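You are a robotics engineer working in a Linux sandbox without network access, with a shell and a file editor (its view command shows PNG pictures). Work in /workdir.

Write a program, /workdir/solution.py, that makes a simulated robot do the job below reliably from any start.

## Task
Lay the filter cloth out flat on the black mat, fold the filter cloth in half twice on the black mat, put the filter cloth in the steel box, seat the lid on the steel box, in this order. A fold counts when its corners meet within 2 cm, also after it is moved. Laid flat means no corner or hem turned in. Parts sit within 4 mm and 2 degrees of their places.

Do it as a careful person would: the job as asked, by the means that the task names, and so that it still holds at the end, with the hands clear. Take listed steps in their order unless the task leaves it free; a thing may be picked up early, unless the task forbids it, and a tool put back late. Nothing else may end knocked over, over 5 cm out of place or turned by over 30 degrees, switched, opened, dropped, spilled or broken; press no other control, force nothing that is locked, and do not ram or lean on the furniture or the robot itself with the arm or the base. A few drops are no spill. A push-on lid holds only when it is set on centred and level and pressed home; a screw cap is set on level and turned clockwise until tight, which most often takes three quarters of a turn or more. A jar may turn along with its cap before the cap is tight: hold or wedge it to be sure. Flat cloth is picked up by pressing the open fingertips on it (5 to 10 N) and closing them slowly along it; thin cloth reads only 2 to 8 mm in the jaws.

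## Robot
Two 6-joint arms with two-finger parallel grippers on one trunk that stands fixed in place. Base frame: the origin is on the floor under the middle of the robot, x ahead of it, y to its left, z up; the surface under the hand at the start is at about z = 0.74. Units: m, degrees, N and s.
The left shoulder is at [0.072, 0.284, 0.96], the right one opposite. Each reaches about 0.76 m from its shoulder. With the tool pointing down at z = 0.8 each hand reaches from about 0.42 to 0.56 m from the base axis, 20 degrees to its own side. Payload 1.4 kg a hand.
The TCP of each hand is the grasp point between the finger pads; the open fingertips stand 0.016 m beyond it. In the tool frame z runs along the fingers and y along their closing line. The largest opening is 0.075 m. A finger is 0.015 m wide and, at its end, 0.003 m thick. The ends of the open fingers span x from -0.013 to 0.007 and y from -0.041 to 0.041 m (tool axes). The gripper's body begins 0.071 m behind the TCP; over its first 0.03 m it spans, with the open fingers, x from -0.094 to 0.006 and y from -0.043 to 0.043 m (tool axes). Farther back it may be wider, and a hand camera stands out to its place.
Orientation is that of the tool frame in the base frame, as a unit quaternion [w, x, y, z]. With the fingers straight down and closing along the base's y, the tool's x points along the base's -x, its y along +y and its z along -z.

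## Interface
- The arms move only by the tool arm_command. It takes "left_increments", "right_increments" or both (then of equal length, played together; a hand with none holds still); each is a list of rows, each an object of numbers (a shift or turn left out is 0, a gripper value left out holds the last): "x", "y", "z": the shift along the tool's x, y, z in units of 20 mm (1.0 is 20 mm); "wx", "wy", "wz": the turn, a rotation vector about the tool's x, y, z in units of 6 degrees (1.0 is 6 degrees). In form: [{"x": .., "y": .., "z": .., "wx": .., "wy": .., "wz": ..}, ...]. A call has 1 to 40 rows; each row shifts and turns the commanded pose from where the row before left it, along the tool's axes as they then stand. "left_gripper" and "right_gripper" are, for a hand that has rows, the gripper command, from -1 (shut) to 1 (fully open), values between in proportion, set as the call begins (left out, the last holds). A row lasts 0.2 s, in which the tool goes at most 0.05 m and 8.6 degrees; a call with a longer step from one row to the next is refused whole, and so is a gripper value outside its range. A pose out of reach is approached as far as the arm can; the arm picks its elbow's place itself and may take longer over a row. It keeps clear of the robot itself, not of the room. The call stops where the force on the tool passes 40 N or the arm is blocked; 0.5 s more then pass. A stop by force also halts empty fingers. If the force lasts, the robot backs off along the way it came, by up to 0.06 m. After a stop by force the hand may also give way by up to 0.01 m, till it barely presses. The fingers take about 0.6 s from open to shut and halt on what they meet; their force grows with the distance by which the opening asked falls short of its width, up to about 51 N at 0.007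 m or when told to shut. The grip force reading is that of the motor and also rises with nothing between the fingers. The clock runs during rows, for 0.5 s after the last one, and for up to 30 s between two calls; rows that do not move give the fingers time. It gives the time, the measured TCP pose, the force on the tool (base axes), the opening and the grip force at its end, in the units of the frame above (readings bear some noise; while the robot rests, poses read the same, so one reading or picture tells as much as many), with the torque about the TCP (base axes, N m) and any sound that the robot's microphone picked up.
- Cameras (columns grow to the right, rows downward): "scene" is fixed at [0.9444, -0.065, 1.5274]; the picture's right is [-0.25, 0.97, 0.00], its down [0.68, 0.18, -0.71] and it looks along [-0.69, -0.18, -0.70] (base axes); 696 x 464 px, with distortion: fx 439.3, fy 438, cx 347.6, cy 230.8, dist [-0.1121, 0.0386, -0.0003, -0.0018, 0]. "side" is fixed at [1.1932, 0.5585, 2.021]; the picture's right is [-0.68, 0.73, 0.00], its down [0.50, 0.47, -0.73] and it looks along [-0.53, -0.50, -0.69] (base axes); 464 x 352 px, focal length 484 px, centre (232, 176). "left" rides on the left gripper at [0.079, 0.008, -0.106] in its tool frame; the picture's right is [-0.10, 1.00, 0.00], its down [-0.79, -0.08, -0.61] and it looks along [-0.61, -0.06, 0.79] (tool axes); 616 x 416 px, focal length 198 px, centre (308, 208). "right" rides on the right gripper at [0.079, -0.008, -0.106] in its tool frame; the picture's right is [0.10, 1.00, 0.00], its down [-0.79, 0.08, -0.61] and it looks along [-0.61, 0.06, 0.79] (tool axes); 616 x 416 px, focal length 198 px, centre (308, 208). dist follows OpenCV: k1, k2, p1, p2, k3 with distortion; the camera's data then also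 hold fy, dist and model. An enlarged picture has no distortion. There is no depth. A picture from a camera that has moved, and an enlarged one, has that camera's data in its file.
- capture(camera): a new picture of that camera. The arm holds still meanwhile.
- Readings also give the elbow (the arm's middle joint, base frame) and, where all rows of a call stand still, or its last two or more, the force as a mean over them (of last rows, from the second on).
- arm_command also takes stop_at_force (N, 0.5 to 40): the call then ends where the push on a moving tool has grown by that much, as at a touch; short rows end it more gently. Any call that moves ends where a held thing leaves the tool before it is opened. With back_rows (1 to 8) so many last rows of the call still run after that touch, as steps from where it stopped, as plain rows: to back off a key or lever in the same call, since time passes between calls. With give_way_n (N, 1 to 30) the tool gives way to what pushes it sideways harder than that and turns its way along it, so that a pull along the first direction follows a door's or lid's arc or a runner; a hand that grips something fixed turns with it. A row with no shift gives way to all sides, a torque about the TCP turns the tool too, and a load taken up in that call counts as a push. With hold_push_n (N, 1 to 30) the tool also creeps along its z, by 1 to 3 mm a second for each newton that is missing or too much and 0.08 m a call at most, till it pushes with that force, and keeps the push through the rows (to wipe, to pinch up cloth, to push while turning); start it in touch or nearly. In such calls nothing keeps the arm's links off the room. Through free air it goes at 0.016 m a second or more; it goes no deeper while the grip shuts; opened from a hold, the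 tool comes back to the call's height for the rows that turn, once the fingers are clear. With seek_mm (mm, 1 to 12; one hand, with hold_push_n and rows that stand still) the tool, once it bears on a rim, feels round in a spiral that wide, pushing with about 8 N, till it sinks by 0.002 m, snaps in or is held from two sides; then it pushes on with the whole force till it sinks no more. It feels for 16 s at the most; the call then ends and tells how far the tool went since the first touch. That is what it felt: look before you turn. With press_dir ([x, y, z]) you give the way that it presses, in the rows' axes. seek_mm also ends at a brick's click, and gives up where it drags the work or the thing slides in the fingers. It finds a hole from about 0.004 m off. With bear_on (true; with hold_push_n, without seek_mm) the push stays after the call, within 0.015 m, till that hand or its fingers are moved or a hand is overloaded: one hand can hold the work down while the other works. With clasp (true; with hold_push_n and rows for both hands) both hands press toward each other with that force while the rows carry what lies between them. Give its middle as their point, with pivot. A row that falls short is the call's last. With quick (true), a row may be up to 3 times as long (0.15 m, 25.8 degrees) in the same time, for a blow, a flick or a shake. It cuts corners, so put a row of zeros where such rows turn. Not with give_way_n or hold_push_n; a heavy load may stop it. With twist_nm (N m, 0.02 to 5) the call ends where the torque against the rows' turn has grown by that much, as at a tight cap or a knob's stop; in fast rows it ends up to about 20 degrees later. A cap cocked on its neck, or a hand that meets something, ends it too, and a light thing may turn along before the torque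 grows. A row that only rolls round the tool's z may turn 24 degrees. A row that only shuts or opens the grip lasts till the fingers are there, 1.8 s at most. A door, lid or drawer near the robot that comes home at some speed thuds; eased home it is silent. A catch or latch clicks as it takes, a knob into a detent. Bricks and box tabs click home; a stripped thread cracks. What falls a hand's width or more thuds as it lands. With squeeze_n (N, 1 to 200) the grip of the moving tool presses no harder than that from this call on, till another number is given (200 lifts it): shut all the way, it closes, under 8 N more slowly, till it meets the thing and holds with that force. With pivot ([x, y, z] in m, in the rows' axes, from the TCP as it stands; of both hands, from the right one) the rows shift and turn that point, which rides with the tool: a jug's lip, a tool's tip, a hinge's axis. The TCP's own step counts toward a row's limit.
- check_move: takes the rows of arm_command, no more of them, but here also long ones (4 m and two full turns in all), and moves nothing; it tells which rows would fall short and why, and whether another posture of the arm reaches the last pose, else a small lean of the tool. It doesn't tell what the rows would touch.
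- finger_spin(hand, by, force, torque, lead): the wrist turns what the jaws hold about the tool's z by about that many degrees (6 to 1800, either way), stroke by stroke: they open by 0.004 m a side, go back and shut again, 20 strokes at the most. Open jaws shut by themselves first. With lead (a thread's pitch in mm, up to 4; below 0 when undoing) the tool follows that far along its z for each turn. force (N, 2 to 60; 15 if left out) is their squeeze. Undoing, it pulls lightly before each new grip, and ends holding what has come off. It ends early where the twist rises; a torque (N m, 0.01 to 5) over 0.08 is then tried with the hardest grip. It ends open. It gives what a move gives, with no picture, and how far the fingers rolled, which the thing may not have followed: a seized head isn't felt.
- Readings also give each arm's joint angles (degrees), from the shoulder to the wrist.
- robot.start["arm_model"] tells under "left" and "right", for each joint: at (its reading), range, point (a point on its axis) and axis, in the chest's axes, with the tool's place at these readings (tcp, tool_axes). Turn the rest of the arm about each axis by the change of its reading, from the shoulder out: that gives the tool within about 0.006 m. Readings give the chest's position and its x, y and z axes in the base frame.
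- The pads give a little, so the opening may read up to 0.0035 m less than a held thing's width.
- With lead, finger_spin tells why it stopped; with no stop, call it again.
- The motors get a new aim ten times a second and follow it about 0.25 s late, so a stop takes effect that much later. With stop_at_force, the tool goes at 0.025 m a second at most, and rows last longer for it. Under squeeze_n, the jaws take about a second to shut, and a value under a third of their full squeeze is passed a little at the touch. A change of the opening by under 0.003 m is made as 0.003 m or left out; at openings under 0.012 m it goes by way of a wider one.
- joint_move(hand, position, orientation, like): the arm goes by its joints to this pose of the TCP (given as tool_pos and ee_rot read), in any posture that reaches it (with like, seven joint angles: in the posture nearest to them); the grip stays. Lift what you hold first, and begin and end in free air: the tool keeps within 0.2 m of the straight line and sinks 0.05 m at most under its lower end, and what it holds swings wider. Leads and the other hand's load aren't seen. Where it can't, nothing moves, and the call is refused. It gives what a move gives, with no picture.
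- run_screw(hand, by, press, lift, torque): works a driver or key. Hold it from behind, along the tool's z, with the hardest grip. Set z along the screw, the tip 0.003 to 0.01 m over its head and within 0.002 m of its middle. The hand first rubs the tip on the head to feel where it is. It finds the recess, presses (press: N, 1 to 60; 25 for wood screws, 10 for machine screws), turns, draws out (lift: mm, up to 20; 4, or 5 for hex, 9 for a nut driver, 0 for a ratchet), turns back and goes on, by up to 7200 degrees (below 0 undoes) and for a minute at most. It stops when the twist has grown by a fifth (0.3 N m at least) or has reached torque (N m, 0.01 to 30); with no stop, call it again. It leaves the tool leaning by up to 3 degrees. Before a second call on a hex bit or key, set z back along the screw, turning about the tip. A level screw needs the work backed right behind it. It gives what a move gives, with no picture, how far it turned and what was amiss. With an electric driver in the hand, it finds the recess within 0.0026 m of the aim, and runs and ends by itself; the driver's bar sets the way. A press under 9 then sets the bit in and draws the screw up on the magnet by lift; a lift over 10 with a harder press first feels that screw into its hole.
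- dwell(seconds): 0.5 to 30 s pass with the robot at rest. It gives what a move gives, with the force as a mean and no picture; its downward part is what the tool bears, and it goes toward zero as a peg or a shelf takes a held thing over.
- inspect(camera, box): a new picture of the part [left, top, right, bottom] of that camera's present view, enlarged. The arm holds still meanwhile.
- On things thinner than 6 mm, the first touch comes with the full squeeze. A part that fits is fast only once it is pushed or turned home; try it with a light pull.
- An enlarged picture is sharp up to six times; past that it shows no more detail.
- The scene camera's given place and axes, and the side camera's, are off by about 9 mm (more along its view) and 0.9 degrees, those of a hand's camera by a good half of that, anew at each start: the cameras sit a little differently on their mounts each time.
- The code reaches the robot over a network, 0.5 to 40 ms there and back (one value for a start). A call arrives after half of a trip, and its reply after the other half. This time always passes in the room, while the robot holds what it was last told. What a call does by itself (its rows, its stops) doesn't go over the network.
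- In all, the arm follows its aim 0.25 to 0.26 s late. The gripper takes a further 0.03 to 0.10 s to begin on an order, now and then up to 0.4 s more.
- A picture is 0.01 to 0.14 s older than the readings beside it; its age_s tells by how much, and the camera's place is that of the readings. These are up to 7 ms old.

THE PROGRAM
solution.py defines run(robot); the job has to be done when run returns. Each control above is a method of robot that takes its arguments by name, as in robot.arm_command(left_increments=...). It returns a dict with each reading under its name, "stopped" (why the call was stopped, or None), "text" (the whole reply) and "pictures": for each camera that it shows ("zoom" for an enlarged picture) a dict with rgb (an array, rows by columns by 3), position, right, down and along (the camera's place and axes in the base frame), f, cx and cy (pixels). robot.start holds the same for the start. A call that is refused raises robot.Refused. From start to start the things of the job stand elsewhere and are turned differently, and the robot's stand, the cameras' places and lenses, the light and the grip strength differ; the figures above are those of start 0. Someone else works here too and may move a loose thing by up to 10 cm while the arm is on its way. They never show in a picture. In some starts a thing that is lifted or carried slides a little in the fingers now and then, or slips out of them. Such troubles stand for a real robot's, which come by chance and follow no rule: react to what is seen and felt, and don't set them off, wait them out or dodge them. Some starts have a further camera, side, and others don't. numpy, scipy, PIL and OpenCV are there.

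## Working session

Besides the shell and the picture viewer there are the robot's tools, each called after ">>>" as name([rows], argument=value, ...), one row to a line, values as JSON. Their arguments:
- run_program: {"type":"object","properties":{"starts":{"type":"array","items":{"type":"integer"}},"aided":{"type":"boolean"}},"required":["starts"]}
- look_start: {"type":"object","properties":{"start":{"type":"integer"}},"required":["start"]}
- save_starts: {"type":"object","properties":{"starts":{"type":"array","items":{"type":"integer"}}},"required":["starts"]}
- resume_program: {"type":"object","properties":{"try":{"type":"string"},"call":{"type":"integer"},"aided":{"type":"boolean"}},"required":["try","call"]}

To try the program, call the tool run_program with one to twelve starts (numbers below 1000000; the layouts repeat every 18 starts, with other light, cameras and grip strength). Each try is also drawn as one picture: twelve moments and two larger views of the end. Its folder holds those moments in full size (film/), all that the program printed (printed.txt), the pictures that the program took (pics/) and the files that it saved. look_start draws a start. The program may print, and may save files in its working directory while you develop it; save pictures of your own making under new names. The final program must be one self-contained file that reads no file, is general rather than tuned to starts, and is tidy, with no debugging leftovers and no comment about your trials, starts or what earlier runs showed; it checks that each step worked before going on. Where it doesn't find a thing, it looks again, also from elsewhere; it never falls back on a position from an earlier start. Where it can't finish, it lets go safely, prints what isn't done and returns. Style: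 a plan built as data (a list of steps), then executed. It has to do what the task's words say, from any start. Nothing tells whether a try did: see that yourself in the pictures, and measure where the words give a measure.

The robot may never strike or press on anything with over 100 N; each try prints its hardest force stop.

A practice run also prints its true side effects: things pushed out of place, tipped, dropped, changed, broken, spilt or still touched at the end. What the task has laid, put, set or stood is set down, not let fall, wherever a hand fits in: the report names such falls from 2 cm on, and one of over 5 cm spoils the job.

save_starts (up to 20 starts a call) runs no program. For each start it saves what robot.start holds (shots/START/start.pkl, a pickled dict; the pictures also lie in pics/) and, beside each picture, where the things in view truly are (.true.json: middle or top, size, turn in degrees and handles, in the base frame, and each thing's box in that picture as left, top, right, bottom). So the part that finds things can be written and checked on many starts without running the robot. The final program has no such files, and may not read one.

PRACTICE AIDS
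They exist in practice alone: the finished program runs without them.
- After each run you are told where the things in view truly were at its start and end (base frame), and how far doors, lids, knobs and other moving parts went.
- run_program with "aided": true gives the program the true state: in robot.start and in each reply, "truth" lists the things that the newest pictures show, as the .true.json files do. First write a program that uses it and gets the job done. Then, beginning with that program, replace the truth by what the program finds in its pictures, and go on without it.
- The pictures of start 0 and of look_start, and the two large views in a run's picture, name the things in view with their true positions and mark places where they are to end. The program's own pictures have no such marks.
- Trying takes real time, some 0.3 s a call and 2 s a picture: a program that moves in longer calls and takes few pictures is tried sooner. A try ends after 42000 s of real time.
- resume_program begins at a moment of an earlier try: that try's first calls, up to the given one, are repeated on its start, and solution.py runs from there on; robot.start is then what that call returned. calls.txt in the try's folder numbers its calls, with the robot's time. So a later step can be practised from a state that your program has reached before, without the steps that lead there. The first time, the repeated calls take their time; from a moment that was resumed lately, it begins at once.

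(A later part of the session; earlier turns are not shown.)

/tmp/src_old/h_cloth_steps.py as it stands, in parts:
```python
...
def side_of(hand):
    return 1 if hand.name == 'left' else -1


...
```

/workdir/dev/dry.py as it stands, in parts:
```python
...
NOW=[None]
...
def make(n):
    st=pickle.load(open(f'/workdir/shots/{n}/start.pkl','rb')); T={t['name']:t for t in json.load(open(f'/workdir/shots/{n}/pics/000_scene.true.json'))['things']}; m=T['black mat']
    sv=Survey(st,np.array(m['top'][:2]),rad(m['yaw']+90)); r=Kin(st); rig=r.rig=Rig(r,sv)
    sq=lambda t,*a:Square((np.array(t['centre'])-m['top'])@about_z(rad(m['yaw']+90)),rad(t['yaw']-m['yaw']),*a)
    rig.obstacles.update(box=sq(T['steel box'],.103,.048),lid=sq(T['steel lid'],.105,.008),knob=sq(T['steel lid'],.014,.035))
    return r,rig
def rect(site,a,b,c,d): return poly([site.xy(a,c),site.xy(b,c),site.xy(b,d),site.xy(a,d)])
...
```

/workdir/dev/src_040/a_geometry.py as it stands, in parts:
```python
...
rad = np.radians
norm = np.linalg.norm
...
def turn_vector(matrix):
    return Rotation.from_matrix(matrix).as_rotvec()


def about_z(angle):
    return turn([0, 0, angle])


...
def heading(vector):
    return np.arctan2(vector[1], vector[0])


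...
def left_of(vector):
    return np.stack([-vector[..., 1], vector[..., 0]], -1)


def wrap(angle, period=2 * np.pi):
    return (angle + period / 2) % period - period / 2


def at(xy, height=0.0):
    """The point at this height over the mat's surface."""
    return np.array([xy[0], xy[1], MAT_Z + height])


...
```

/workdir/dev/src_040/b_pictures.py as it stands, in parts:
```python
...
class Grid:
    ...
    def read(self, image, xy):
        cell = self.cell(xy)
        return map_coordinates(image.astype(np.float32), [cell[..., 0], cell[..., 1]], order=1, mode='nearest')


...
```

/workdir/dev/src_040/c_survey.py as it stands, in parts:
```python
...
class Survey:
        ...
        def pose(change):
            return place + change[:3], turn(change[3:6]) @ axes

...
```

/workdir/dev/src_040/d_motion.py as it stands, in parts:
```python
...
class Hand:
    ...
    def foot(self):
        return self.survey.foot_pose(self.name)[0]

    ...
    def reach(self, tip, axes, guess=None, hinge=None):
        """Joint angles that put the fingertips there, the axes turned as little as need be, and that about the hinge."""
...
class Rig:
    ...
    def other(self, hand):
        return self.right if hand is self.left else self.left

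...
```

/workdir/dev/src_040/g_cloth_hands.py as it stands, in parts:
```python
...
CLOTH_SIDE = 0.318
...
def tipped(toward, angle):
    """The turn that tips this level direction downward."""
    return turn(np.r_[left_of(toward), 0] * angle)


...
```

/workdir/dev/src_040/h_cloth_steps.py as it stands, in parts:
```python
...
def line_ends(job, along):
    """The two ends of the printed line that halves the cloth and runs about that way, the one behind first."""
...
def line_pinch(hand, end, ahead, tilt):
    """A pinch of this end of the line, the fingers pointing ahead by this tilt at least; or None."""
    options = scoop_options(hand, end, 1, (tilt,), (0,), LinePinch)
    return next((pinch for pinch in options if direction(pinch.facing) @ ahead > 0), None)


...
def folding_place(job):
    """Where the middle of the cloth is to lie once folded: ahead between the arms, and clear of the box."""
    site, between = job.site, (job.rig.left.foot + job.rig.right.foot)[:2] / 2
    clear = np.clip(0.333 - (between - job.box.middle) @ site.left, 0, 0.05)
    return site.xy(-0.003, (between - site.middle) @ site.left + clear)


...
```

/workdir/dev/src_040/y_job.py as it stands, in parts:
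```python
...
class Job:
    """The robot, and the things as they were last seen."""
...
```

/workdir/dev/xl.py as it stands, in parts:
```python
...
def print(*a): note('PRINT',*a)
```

```bash
cd /workdir; cat dev/xc.py dev/xs.py dev/xl.py | cut -c1-260; sed -n '/^def line_grips/,/^def draw_even/p' dev/src_039/h_cloth_steps.py; sed -n '/^def fold_once/,/take(rig, \[far/p' dev/src_039/h_cloth_steps.py; cat > dev/k9.py <<'E'
import sys; sys.argv=['x']; __name__='m'
exec(open('/workdir/dev/dry.py').read())
for n in (1,6,7,10,5,8,12,13,17,2,3,4,9):
    r,rig=make(n); job=Job(rig); site=job.site; h=.159; job.box,job.lid=rig.obstacles['box'],rig.obstacles['lid']
    job.cloth=NOW[0]=rect(site,-h,h,-h,h); job.views=[]; ahead=site.ahead
    ne,fe=line_ends(job,ahead); s=f'{n} feet x {rig.right.foot[0]:.3f} mid {(rig.right.foot[1]+rig.left.foot[1])/2:.3f} place {folding_place(job).round(3)}'
    for hand in (rig.right,rig.left):
        grips=[line_pinch(rig.other(hand),ne,ahead,6),line_pinch(hand,fe,ahead,36)]
        if not all(grips): s+=f' | {hand.name[0]} no'; continue
        way=side_of(hand)*site.left; end=folding_place(job)+CLOTH_SIDE/4*way; s+=f' | {hand.name[0]}'
        for back in (.235,.26,.28,.30):
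            e=[]
            for g,k,tr,hh in zip(grips,(-.15,.15),(-5,45),(.16,.168)):
                axes=tipped(way,rad(tr))@about_z(wrap(heading(way)-heading(g.inward),np.pi))@g.axes
                tip=at(end-back*way+k*ahead,hh); q=g.hand.reach(tip,axes,g.q,np.r_[left_of(way),0]); t,A=g.hand.pose(q)
                e.append(f'{norm(t-tip)*1e3:.0f}/{np.degrees(norm(turn_vector(A@axes.T))):.0f}')
            s+=' '+e[1]
    print(s)
E
python3 dev/k9.py
```

```text
def flat_truth(job):
    t=fresh_truth('filter cloth'); C=to_mat(SPY[0],t['own_corners']); D=np.sort([norm(C[i]-C[j]) for i in range(4) for j in range(i)])
    note('flaw',float(flaw(job.cloth,job.site)))
    return t['lies_open']>=.97 and D[0]>.3 and job.cloth.quad(job.site.ahead) is not None
def attempt(job,name,act,focus,look=True):
    note('####',name,1); ok=True
    try: act(job)
    except (Failed,job.rig.robot.Refused) as e: print(f'{name}: {e}'); ok=False
    if look or not ok: free_hands(job); job.look(focus)
    return ok
def corners_now():
    return to_mat(SPY[0],fresh_truth('filter cloth')['own_corners'])-[0,0,MAT_Z]
def snap(rig,tag,point,margin=.12,hands=()):
    n=SPY[0].n+1; rig.fixed_views([point],margin)
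    for h in hands: rig.glance(h)
    C=corners_now(); note('  snap',tag,f'pic{n}',C,'D',np.sort([norm(C[i]-C[j]) for i in range(4) for j in range(i)]),'tips',*[h.tip-[0,0,MAT_Z] for h in rig.hands],'w',[round(h.width*1e4) for h in rig.hands])
def resumed_job(spy,rig,focus=MAT_FOCUS):
    job=Job(rig); job.box=true_square(spy,'steel box',BOX_HALF,BOX_RIM); job.lid=true_lid(); job.lid.half=LID_HALF; job.lid.height=max(job.lid.height,.008)
    hands=[rig.look(h.name) for h in rig.hands]; steel=rig.fixed_views([at(STEEL_FOCUS)],0.28)
    job.views=hands+rig.fixed_views([at(focus)],.25); job.cloth=cloth_outline(job.views); job.track(steel+hands)
    return job
REC=[]; RNG=[np.random.default_rng(0)]
def stage_fold(tag,scoops):
    rig=SPY[0].rig; snap(rig,tag,np.mean([s.hand.tip for s in scoops],0)*[1,1,0]+[0,0,MAT_Z+.03],.2,[s.hand for s in scoops])
def vary(s,**k):
    for a,v in k.items(): setattr(s,a,v[RNG[0].integers(len(v))] if isinstance(v,tuple) else v)
    s.aim_at(s.xy); return s
def stage_scoop(tag,scoops):
    spy=SPY[0]
    for s in scoops:
        if isinstance(s,LinePinch): continue
        if tag=='down':
            s.rec=dict(kind=getattr(s,'name',type(s).__name__),hand=s.hand.name,**{k:getattr(s,k) for k in 'xy bisector inward layers opening step lead slide press narrowest tilt facing swing middle pinch'.split()}); REC.append(s.rec); spy.extra=REC
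        d=s.rec[tag]=dict(pose=s.hand.pose(),w=s.hand.width,F=s.hand.force.copy(),q=s.hand.q.copy(),n=spy.n)
        if tag!='ready' and (s.layers>1 or tag!='shut'):
            spy.inspect(camera=s.hand.name,box=[218,120,398,242]); d['pic']=spy.n
            if spy.truth: d['C']=to_mat(spy,fresh_truth('filter cloth')['own_corners'])
            if tag in('held','high') and 'C' in d:
                t,A=d['pose']; k=np.argsort(norm(d['C']-t,axis=1))[:s.layers]; r=s.rec
                note(f"   {tag} {r['kind']} {s.hand.name[0]} sw{np.degrees(s.swing):.0f} op{s.opening*1e3:.0f} st{s.step*1e3:.1f} ld{s.lead*1e3:.0f} sl{s.slide} | w{s.hand.width*1e4:.0f} z{(t[2]-MAT_Z)*1e3:.0f} pinch {(s.pinch-s.xy)@s.inward*1e3:.0f} tool",(d[
def caught(s):
    d=s.rec.get('high') or s.rec['held']; t,A=d['pose']; k=np.argsort(norm(d['C']-t,axis=1))[:s.layers]; L=(d['C'][k]-t)@A
    return (d['C'][k][:,2]>t[2]-.006).all() and (np.abs(L[:,1])<.007).all()
def undo(rig,scoops):
    home={s:s.pinch-((s.pinch-s.xy)@s.inward-.015)*s.inward for s in scoops}
    rig.line({s.hand:[s.pose(.004,home[s],1)] for s in scoops},speed=.06)
    rig.grip({s.hand:.016 for s in scoops})
    rig.line({s.hand:[s.pose(.005,home[s]-.024*s.inward),s.pose(.04,home[s]-.024*s.inward)] for s in scoops},speed=.08)
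LIDS=np.array([[0.263, -0.644], [0.659, -0.388], [0.683, -0.403], [0.705, -0.352], [0.706, -0.343], [0.647, -0.348], [0.618, -0.231], [0.623, -0.29], [0.678, -0.251], [0.73, -0.211], [0.639, -0.254], [0.581, -0.254], [0.667, -0.355], [0.643, -0.302], [0.608, -
def layout(spy):
    t=spy.thing('steel lid'); return int(norm(LIDS-t['centre'][:2],axis=1).argmin())
def last_truth(spy,name):
    return next((t for e in spy.log[::-1] for t in e['reply'].get('truth') or [] if t['name']==name),None) or next(t for t in spy.start['truth'] if t['name']==name)
def true_square(spy,name,half=.103,height=.048):
    t=last_truth(spy,name); return Square(to_mat(spy,t['centre']),rad(t['yaw']-spy.mat['yaw']),half,height)
VARIANT=dict(wide=.03,long=.035,fill=.8,swing=0)
def fresh_truth(name):
    spy=SPY[0]
    for cam in (None,'scene','left','right'):
        if cam: spy.capture(camera=cam)
        for e in spy.log[::-1]:
            if e['name'] not in('capture','inspect'): break
            t=next((t for t in e['reply'].get('truth') or [] if t['name']==name),None)
            if t: return t
    return last_truth(spy,name)
def dq(s,T): return 'None' if s is None else f'{((s.middle-T.middle)*1e3).round(1)} {np.degrees(wrap(s.yaw-T.yaw,np.pi/2)):.1f}d z{(s.height-T.height)*1e3:.1f} sl{np.degrees(s.slope).round(1)}'
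def true_lid():
    spy=SPY[0]; t=fresh_truth('steel lid'); s=Square(to_mat(spy,t['centre']),rad(t['yaw']-spy.mat['yaw']),.105,t['centre'][2]-.801+.0515); s.t=t; return s
def stage_lid(tag,a,b=None,aim=None):
    spy=SPY[0]
    if not spy.truth: return note('  ',tag,a.middle,None if b is None else dq(b,a))
    T=true_lid(); B=true_square(spy,'steel box'); B.height=.0515
    note('  ',tag,'| true-box',dq(T,B).split(' sl')[0],'tilt',T.t['tilt'],'| thought',dq(a,T),*(['| aim',aim-B.middle,'box',B.middle] if aim is not None else ['| seen',dq(b,T)]))
def stage_box(tag,b):
    if SPY[0].truth: note('  ',tag,dq(b,true_square(SPY[0],'steel box')))
    else: note('  ',tag,b and b.middle)
def stage_things(job):
    spy=SPY[0]
    if not spy.truth: return note('   things',job.lid.middle,job.lid.height,job.box.middle)
    L=true_lid(); B=true_square(spy,'steel box')
    if max(norm(job.lid.middle-L.middle),norm(job.box.middle-B.middle),abs(job.lid.height-L.height))>.003 or not job.lid.half: note('   THINGS lid',dq(job.lid,L),job.lid.half,'box',dq(job.box,B))
def print(*a): note('PRINT',*a)
def line_grips(job):
    """For each side that the cloth can be laid down toward: its cost, that side, and the near and the far pinch."""
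    rig, ahead, place = job.rig, job.site.ahead, folding_place(job)
    near_end, far_end = line_ends(job, ahead)
    plans = []
    for hand in rig.hands:
        grips = [line_pinch(rig.other(hand), near_end, ahead, 6), line_pinch(hand, far_end, ahead, 36)]
        cost = norm(far_end.xy - hand.foot[:2]) + 2 * norm(place - hand.foot[:2]) - 10 * limp_side(job, side_of(hand))
        plans += [(cost, side_of(hand), grips)] if all(grips) else []
    return sorted(plans, key=lambda plan: plan[0])


def limp_side(job, side):
    """Whether the near corner on this side lies on the limp diagonal, whose tips are the easier to get under."""
    return side * sum(twill(view, job.cloth, job.site.ahead) for view in job.views if view.camera not in HANDS) <= 0


def lies_ready(job):
    """Whether the cloth lies flat, and so that the first fold can bring a limp corner lowest."""
    if not lies_flat(job):
        return False
    with suppress(Failed):
        return job.tries[turn_over] >= 2 or any(limp_side(job, side) for _, side, _ in line_grips(job))
    return True


def draw_even(rig, hand, place):
def fold_once(job):
    """Lift the cloth by its middle line, so that both halves hang from it, and lay them down on one side."""
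    rig, ahead, plans = job.rig, job.site.ahead, line_grips(job)
    if not plans:
        raise Failed('the line is out of reach')
    _, side, (near, far) = plans[0]
    grips, way, job.hem_side, job.setbacks = [near, far], side * job.site.left, -side, 0
    note('  limp', limp_side(job, 1), stage_limpness(job) > 0, 'hem', job.hem_side, 'plans', len(plans))
    if not take(rig, [far], 0.015):
1 feet x -0.370 mid 0.070 place [0.031 0.07 ] | r 0/4 0/10 0/15 0/22 | l 0/0 0/4 0/8 0/16
6 feet x -0.370 mid -0.030 place [0.031 0.016] | r 0/10 0/16 0/28 4/40 | l 0/0 0/0 0/4 0/8
7 feet x -0.370 mid -0.030 place [0.031 0.016] | r 0/10 0/16 0/28 4/40 | l 0/0 0/0 0/4 0/8
10 feet x -0.370 mid -0.030 place [0.031 0.016] | r 0/10 0/19 0/28 5/38 | l 0/0 0/0 0/4 0/8
5 feet x -0.420 mid 0.020 place [-0.019  0.02 ] | r 0/4 0/9 0/15 0/22 | l 0/4 0/9 0/15 0/22
8 feet x -0.420 mid -0.030 place [-0.019  0.016] | r 0/10 0/18 0/28 4/43 | l 0/0 0/0 0/4 0/8
12 feet x -0.420 mid 0.020 place [-0.019  0.02 ] | r 0/4 0/9 0/15 0/22 | l 0/4 0/9 0/15 0/22
13 feet x -0.420 mid 0.020 place [-0.019  0.02 ] | r 0/4 0/9 0/15 0/22 | l 0/4 0/9 0/15 0/22
17 feet x -0.420 mid -0.030 place [-0.019  0.016] | r 0/10 0/16 0/28 4/44 | l 0/0 0/0 0/4 0/8
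2 feet x -0.470 mid 0.070 place [-0.049  0.07 ] | r 0/11 0/18 0/24 0/32 | l no
3 feet x -0.470 mid 0.070 place [-0.049  0.07 ] | r 0/11 0/18 0/24 0/32 | l no
4 feet x -0.470 mid 0.070 place [-0.049  0.07 ] | r 0/11 0/18 0/24 0/32 | l no
9 feet x -0.470 mid -0.030 place [-0.049  0.016] | r no | l 0/1 0/6 0/11 0/16
```

```bash
cd /workdir; cat > dev/an107.py <<'E'
import pickle,sys,numpy as np
np.set_printoptions(precision=1,suppress=True,linewidth=200)
O=[o for o in pickle.load(open('/workdir/dev/folds.pkl','rb')) if o['run'][:3] in sys.argv[1:] and o['weak']]
R=[]
for i,o in enumerate(O):
    if o['kind']==2:
        P=o['P']*[1,o['side'],1]; Q=O[i-1]['P']*[1,o['side'],1]; m=P[:2].mean(0)*[1,1,0]
        R.append(np.r_[(P-m).ravel(),(P[:2]-Q[:2]).ravel(),o['side']]); print(o['run'],o['side'],*[(p-m).astype(int) for p in P],'moved',*[(p).astype(int) for p in P[:2]-Q[:2]])
R=np.array(R)
for s in (R[:,-1]>0,R[:,-1]<0,R[:,-1]!=0): print(s.sum(),'mean',R[s].mean(0)[:-1].reshape(-1,3).tolist().__repr__() and R[s].mean(0)[:-1].reshape(-1,3).T,'\n std',R[s].std(0)[:-1].reshape(-1,3).T,sep='\n')
E
python3 dev/an107.py 039 040
```

```text
039_start127 1 [-4 -2  3] [4 2 2] [ 4 -8 17] [ 4 -6 12] moved [ 0  0 -1] [ 3  2 -2]
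039_start128 1 [ 5 -7  1] [-5  7  1] [-7  8  2] [3 6 9] moved [-1  0  0] [1 1 0]
039_start129 1 [ 2 -7  1] [-2  7  3] [-8 -9 21] [-3 -6 21] moved [0 0 0] [1 0 0]
039_start130 1 [-2 -4  1] [2 4 2] [-3 -6 11] [ 4 -3 10] moved [0 0 0] [ 1 -1  1]
039_start131 -1 [-1  1  3] [ 1 -1  4] [-7  4  4] [2 2 9] moved [ 0  1 -4] [ 5  1 -3]
039_start132 -1 [-5 -1  6] [5 1 8] [-24  -8   9] [-18   4  10] moved [15 -8 -2] [21 -7 -4]
039_start134 1 [-2  0  7] [2 0 6] [ 2 -2 11] [ 0  0 16] moved [-4  4 -2] [ 0  2 -9]
039_start135 -1 [ 0 -1  2] [0 1 4] [  4 -12  14] [  2 -12   7] moved [ 0  0 -1] [-3  2 -1]
039_start137 -1 [-1  0  1] [1 0 3] [-9 -8 12] [-6 -4 11] moved [ 6  3 -2] [4 1 0]
039_start139 -1 [ 1 -3  1] [-1  3  6] [  6 -11   8] [ 0 -9 11] moved [0 0 0] [-5  5 -7]
039_start140 -1 [0 0 1] [0 0 2] [-2  1  4] [ 4 -2  7] moved [0 0 0] [-1  4 -6]
039_start142 1 [ 0 -1  5] [0 1 7] [12 -2 13] [ 6 -8  9] moved [ 0  1 -2] [ 1  0 -2]
040_start145 1 [-1  0  1] [1 0 6] [-7 -1  6] [-4  1 12] moved [-1  2  0] [ 2  2 -3]
040_start146 1 [-3 -2  3] [3 2 3] [-9 -1  9] [-2 -1 16] moved [ 0  1 -2] [ 5  1 -3]
040_start148 1 [-4 -1  7] [4 1 3] [-15  -8   5] [0 3 5] moved [ 0  0 -1] [ 5 -1 -3]
040_start149 1 [ 1 -3  5] [-1  3  6] [ 0  1 15] [ 2  5 10] moved [ 1  0 -2] [ 3  0 -6]
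040_start151 -1 [-1 -1  4] [1 1 4] [-7 -4  8] [ 2 -8 11] moved [ 0  1 -1] [ 1  0 -5]
040_start152 -1 [ 3 -7  1] [-3  7  2] [-12   8   9] [-7 12  4] moved [0 0 0] [ 6  0 -3]
040_start154 -1 [-7 -7  1] [7 7 6] [-13 -10  11] [-4 -1 11] moved [7 4 0] [16 13 -5]
040_start156 1 [ 1 -2  1] [-1  2 12] [ 2 -9 18] [ 2 -8 14] moved [0 0 0] [2 1 7]
040_start157 1 [-3  0  8] [ 3  0 12] [ -3 -15  17] [-2 -6 13] moved [ 0 -2  1] [ 1  4 -8]
040_start158 1 [-2 -2  3] [2 2 3] [ 4 -6 12] [10 -4 18] moved [-1  1 -3] [ 4  2 -5]
040_start161 -1 [ 1 -6  7] [-1  6  5] [-9  8  9] [-3  1 14] moved [ 5 -1 -3] [ 4 -1 -5]
13
mean
[[-0.9  0.9 -2.3  1.6 -0.5  2.2]
 [-2.7  2.7 -4.8 -2.2  0.5  1. ]
 [ 3.5  5.1 12.1 12.7 -0.9 -2.5]]

 std
[[2.8 2.8 7.1 4.  1.2 1.6]
 [2.2 2.2 5.7 4.9 1.3 1.4]
 [2.5 3.5 5.4 4.1 1.1 4. ]]
10
mean
[[-1.1  1.1 -7.5 -2.9  3.3  4.8]
 [-2.6  2.6 -3.2 -1.9  0.   1.8]
 [ 2.7  4.4  8.8  9.5 -1.3 -3.9]]

 std
[[2.9 2.9 8.4 6.4 4.8 7.7]
 [3.  3.  7.6 6.8 3.  4.8]
 [2.1 1.8 3.  2.7 1.3 2.1]]
23
mean
[[-1.   1.  -4.5 -0.3  1.2  3.3]
 [-2.7  2.7 -4.1 -2.   0.3  1.3]
 [ 3.2  4.8 10.7 11.3 -1.1 -3.1]]

 std
[[2.9 2.9 8.1 5.6 3.7 5.4]
 [2.6 2.6 6.7 5.8 2.3 3.4]
 [2.4 2.9 4.8 3.9 1.2 3.4]]
```

```bash
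cd /workdir; sed -n '/fold the cloth in half again/,/put /p' runs/040_start154/notes.txt | cut -c1-330; sed -n '/fold the cloth in half again 2/,/put /p' runs/039_start132/notes.txt | cut -c1-330;  sed -n '/fold the cloth in half again/,/put /p' runs/040_start148/notes.txt | cut -c1-330
```

```text
[223 250s] #### fold the cloth in half again 1
[223 250s] fold plan 2.652 [-130, 79] [-144, -34]
[229 262s]  miss [3, -4] [-1, 3]
[229 262s] press l [178. 104.] in -135 face -45 tilt 28 z3 off 3,-4 F8 step 2.4 | press r [177. -58.] in 136 face 46 tilt 38 z7 off -1,3 F7 step 2.4 |
[233 266s]   swept w25 lag 1 z3.5 w25 lag 4 z7.6
[237 267s]    held Scoop l sw0 op40 st2.4 ld8 sl0.85 | w25 z13 pinch 33 tool [[-74, -69, 35], [-74, -75, 34]]
[238 267s]    held Scoop r sw0 op40 st2.4 ld8 sl0.85 | w25 z11 pinch 30 tool [[-15, -3, -13], [-11, -3, -18]]
[240 270s]    LEFT pic240 share 0.00 missed False tool [[65, 28, -10], [67, 29, -16]] z [30, 31]
[247 276s]   snap end pic244 [[-138, -44, 19], [-140, -39, 17], [-133, -64, 9], [-145, -49, 1]] D [6, 20, 20, 21, 23, 27] tips [-130, 77, 19] [-146, -33, 15] w [25, 25]
[256 285s] == area 0.0255 open 0.260 top 0.763 [[-143, -56, 11], [-152, -47, 11], [-132, -65, 6], [-146, -50, 1]] D [12, 12, 13, 15, 21, 27]
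[256 285s] shape [163, 171] fill 1.008
[256 285s] #### put first 1
[695 765s] #### fold the cloth in half again 2
[695 765s] fold plan 2.478 [-95, 91] [-107, -26]
[703 777s]  miss [7, -3] [2, 5]
[706 781s]  miss [-2, -4]
[706 781s] press l [214. 100.] in -136 face -46 tilt 30 z-3 off -2,-4 F9 step 2.4 | press r [207. -55.] in 136 face 46 tilt 38 z2 off 2,5 F7 step 2.4 |
[710 785s]   swept w27 lag 5 z-2.2 w23 lag -0 z4.0
[714 786s]    held Scoop l sw0 op40 st2.4 ld8 sl0.85 | w27 z24 pinch 29 tool [[-45, -70, 53], [-45, -87, 55]]
[715 786s]    held Scoop r sw0 op40 st2.4 ld8 sl0.85 | w23 z11 pinch 34 tool [[-4, -4, 0], [8, -4, -11]]
[717 789s]    LEFT pic717 share 0.10 missed False tool [[-5, 1, 0], [8, 1, -11]] z [75, 70]
[724 796s]   snap end pic721 [[-103, -37, 24], [-112, -25, 22], [-93, -41, 8], [-103, -39, 8]] D [10, 15, 16, 19, 22, 29] tips [-99, 88, 16] [-106, -25, 16] w [27, 23]
[733 804s] == area 0.0268 open 0.270 top 0.764 [[-117, -44, 10], [-123, -32, 9], [-93, -41, 8], [-104, -39, 6]] D [11, 13, 14, 20, 24, 31]
[733 804s] shape [163, 175] fill 1.060
[733 804s] shape [163, 175] fill 0.530
[733 804s] shape [163, 175] fill 0.530
[733 804s] #### spread the cloth out 8
[738 814s]  miss [3, -5]
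[738 814s] press l [ 51. 111.] in -141 face -51 tilt 0 z-5 off 3,-5 F8 step 1.3 |
[741 817s]   swept w35 lag -6 z-3.4
[743 818s]    held Scoop l sw0 op34 st1.3 ld0 sl0.85 | w35 z9 pinch 34 tool [[-35, -169, 16]]
[754 835s] == area 0.0218 open 0.230 top 0.774 [[3, 38, 7], [61, 62, 1], [77, 71, 2], [88, 84, 1]] D [17, 18, 35, 63, 81, 97]
[754 835s] #### spread the cloth out 9
[759 845s]  miss [0, 4]
[759 845s] press l [-87.  51.] in 46 face -44 tilt 0 z-2 off 0,4 F8 step 1.3 |
[762 849s]   swept w20 lag 6 z-1.3
[764 850s]    held Scoop l sw0 op34 st1.3 ld0 sl0.85 | w20 z12 pinch 22 tool [[-83, 34, 6]]
[775 868s] == area 0.0363 open 0.390 top 0.773 [[47, 173, 2], [22, -107, 10], [87, -18, 1], [82, 196, 11]] D [43, 111, 195, 214, 281, 309]
[775 868s] LEFT UNDONE ['spread the cloth out', 'lay its corners flat', 'turn the cloth the right way', 'fold the cloth in half', 'fold the cloth in half again', 'put the cloth in the box', 'seat the lid on the box']
[337 372s] #### fold the cloth in half again 1
[337 372s] fold plan 3.044 [-200, 115] [-193, 9]
[343 384s]  miss [2, -5] [1, 3]
[343 384s] press l [121. 140.] in -138 face -48 tilt 38 z-2 off 2,-5 F9 step 2.4 | press r [109. -17.] in 137 face 47 tilt 36 z3 off 1,3 F6 step 2.4 |
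[347 387s]   swept w0 lag 2 z-0.3 w22 lag 5 z4.2
[351 389s]    held Scoop l sw0 op40 st2.4 ld8 sl0.85 | w0 z7 pinch 32 tool [[-2, 18, 5], [7, 21, -10]]
[352 389s]    held Scoop r sw0 op40 st2.4 ld8 sl0.85 | w22 z20 pinch 29 tool [[-63, 57, 82], [-70, 74, 82]]
[360 399s]  miss [5, -7]
[363 402s]  miss [-4, -2]
[363 402s] press l [121. 138.] in -138 face -48 tilt 40 z-1 off -4,-2 F7 step 3.4 |
[366 406s]   swept w15 lag 5 z-1.3
[369 407s]    held Scoop l sw0 op40 st3.4 ld8 sl0.85 | w15 z9 pinch 29 tool [[-4, 5, -4], [8, 3, -13]]
[377 418s]  miss [4, -6]
[380 421s]  miss [-3, -2]
[380 421s] press l [112. 141.] in -138 face -48 tilt 34 z-3 off -3,-2 F8 step 1.7 |
[383 425s]   swept w24 lag 0 z-2.4
[386 426s]    held Scoop l sw0 op40 st1.7 ld8 sl0.85 | w24 z6 pinch 34 tool [[3, 3, -19], [-13, 3, -16]]
[388 429s]    LEFT pic388 share 0.05 missed False tool [[2, 0, -18], [-15, -1, -15]] z [80, 92]
[395 435s]   snap end pic392 [[-197, 133, 29], [-211, 135, 9], [-203, 139, 5], [-210, 126, 31]] D [10, 15, 24, 24, 25, 30] tips [-200, 117, 15] [-196, 8, 15] w [24, 22]
[404 443s] == area 0.0246 open 0.270 top 0.763 [[-208, 141, 5], [-212, 136, 7], [-203, 139, 3], [-223, 129, 5]] D [6, 7, 10, 13, 19, 22]
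[404 443s] shape [160, 167] fill 0.974
[404 443s] #### put first 1
```

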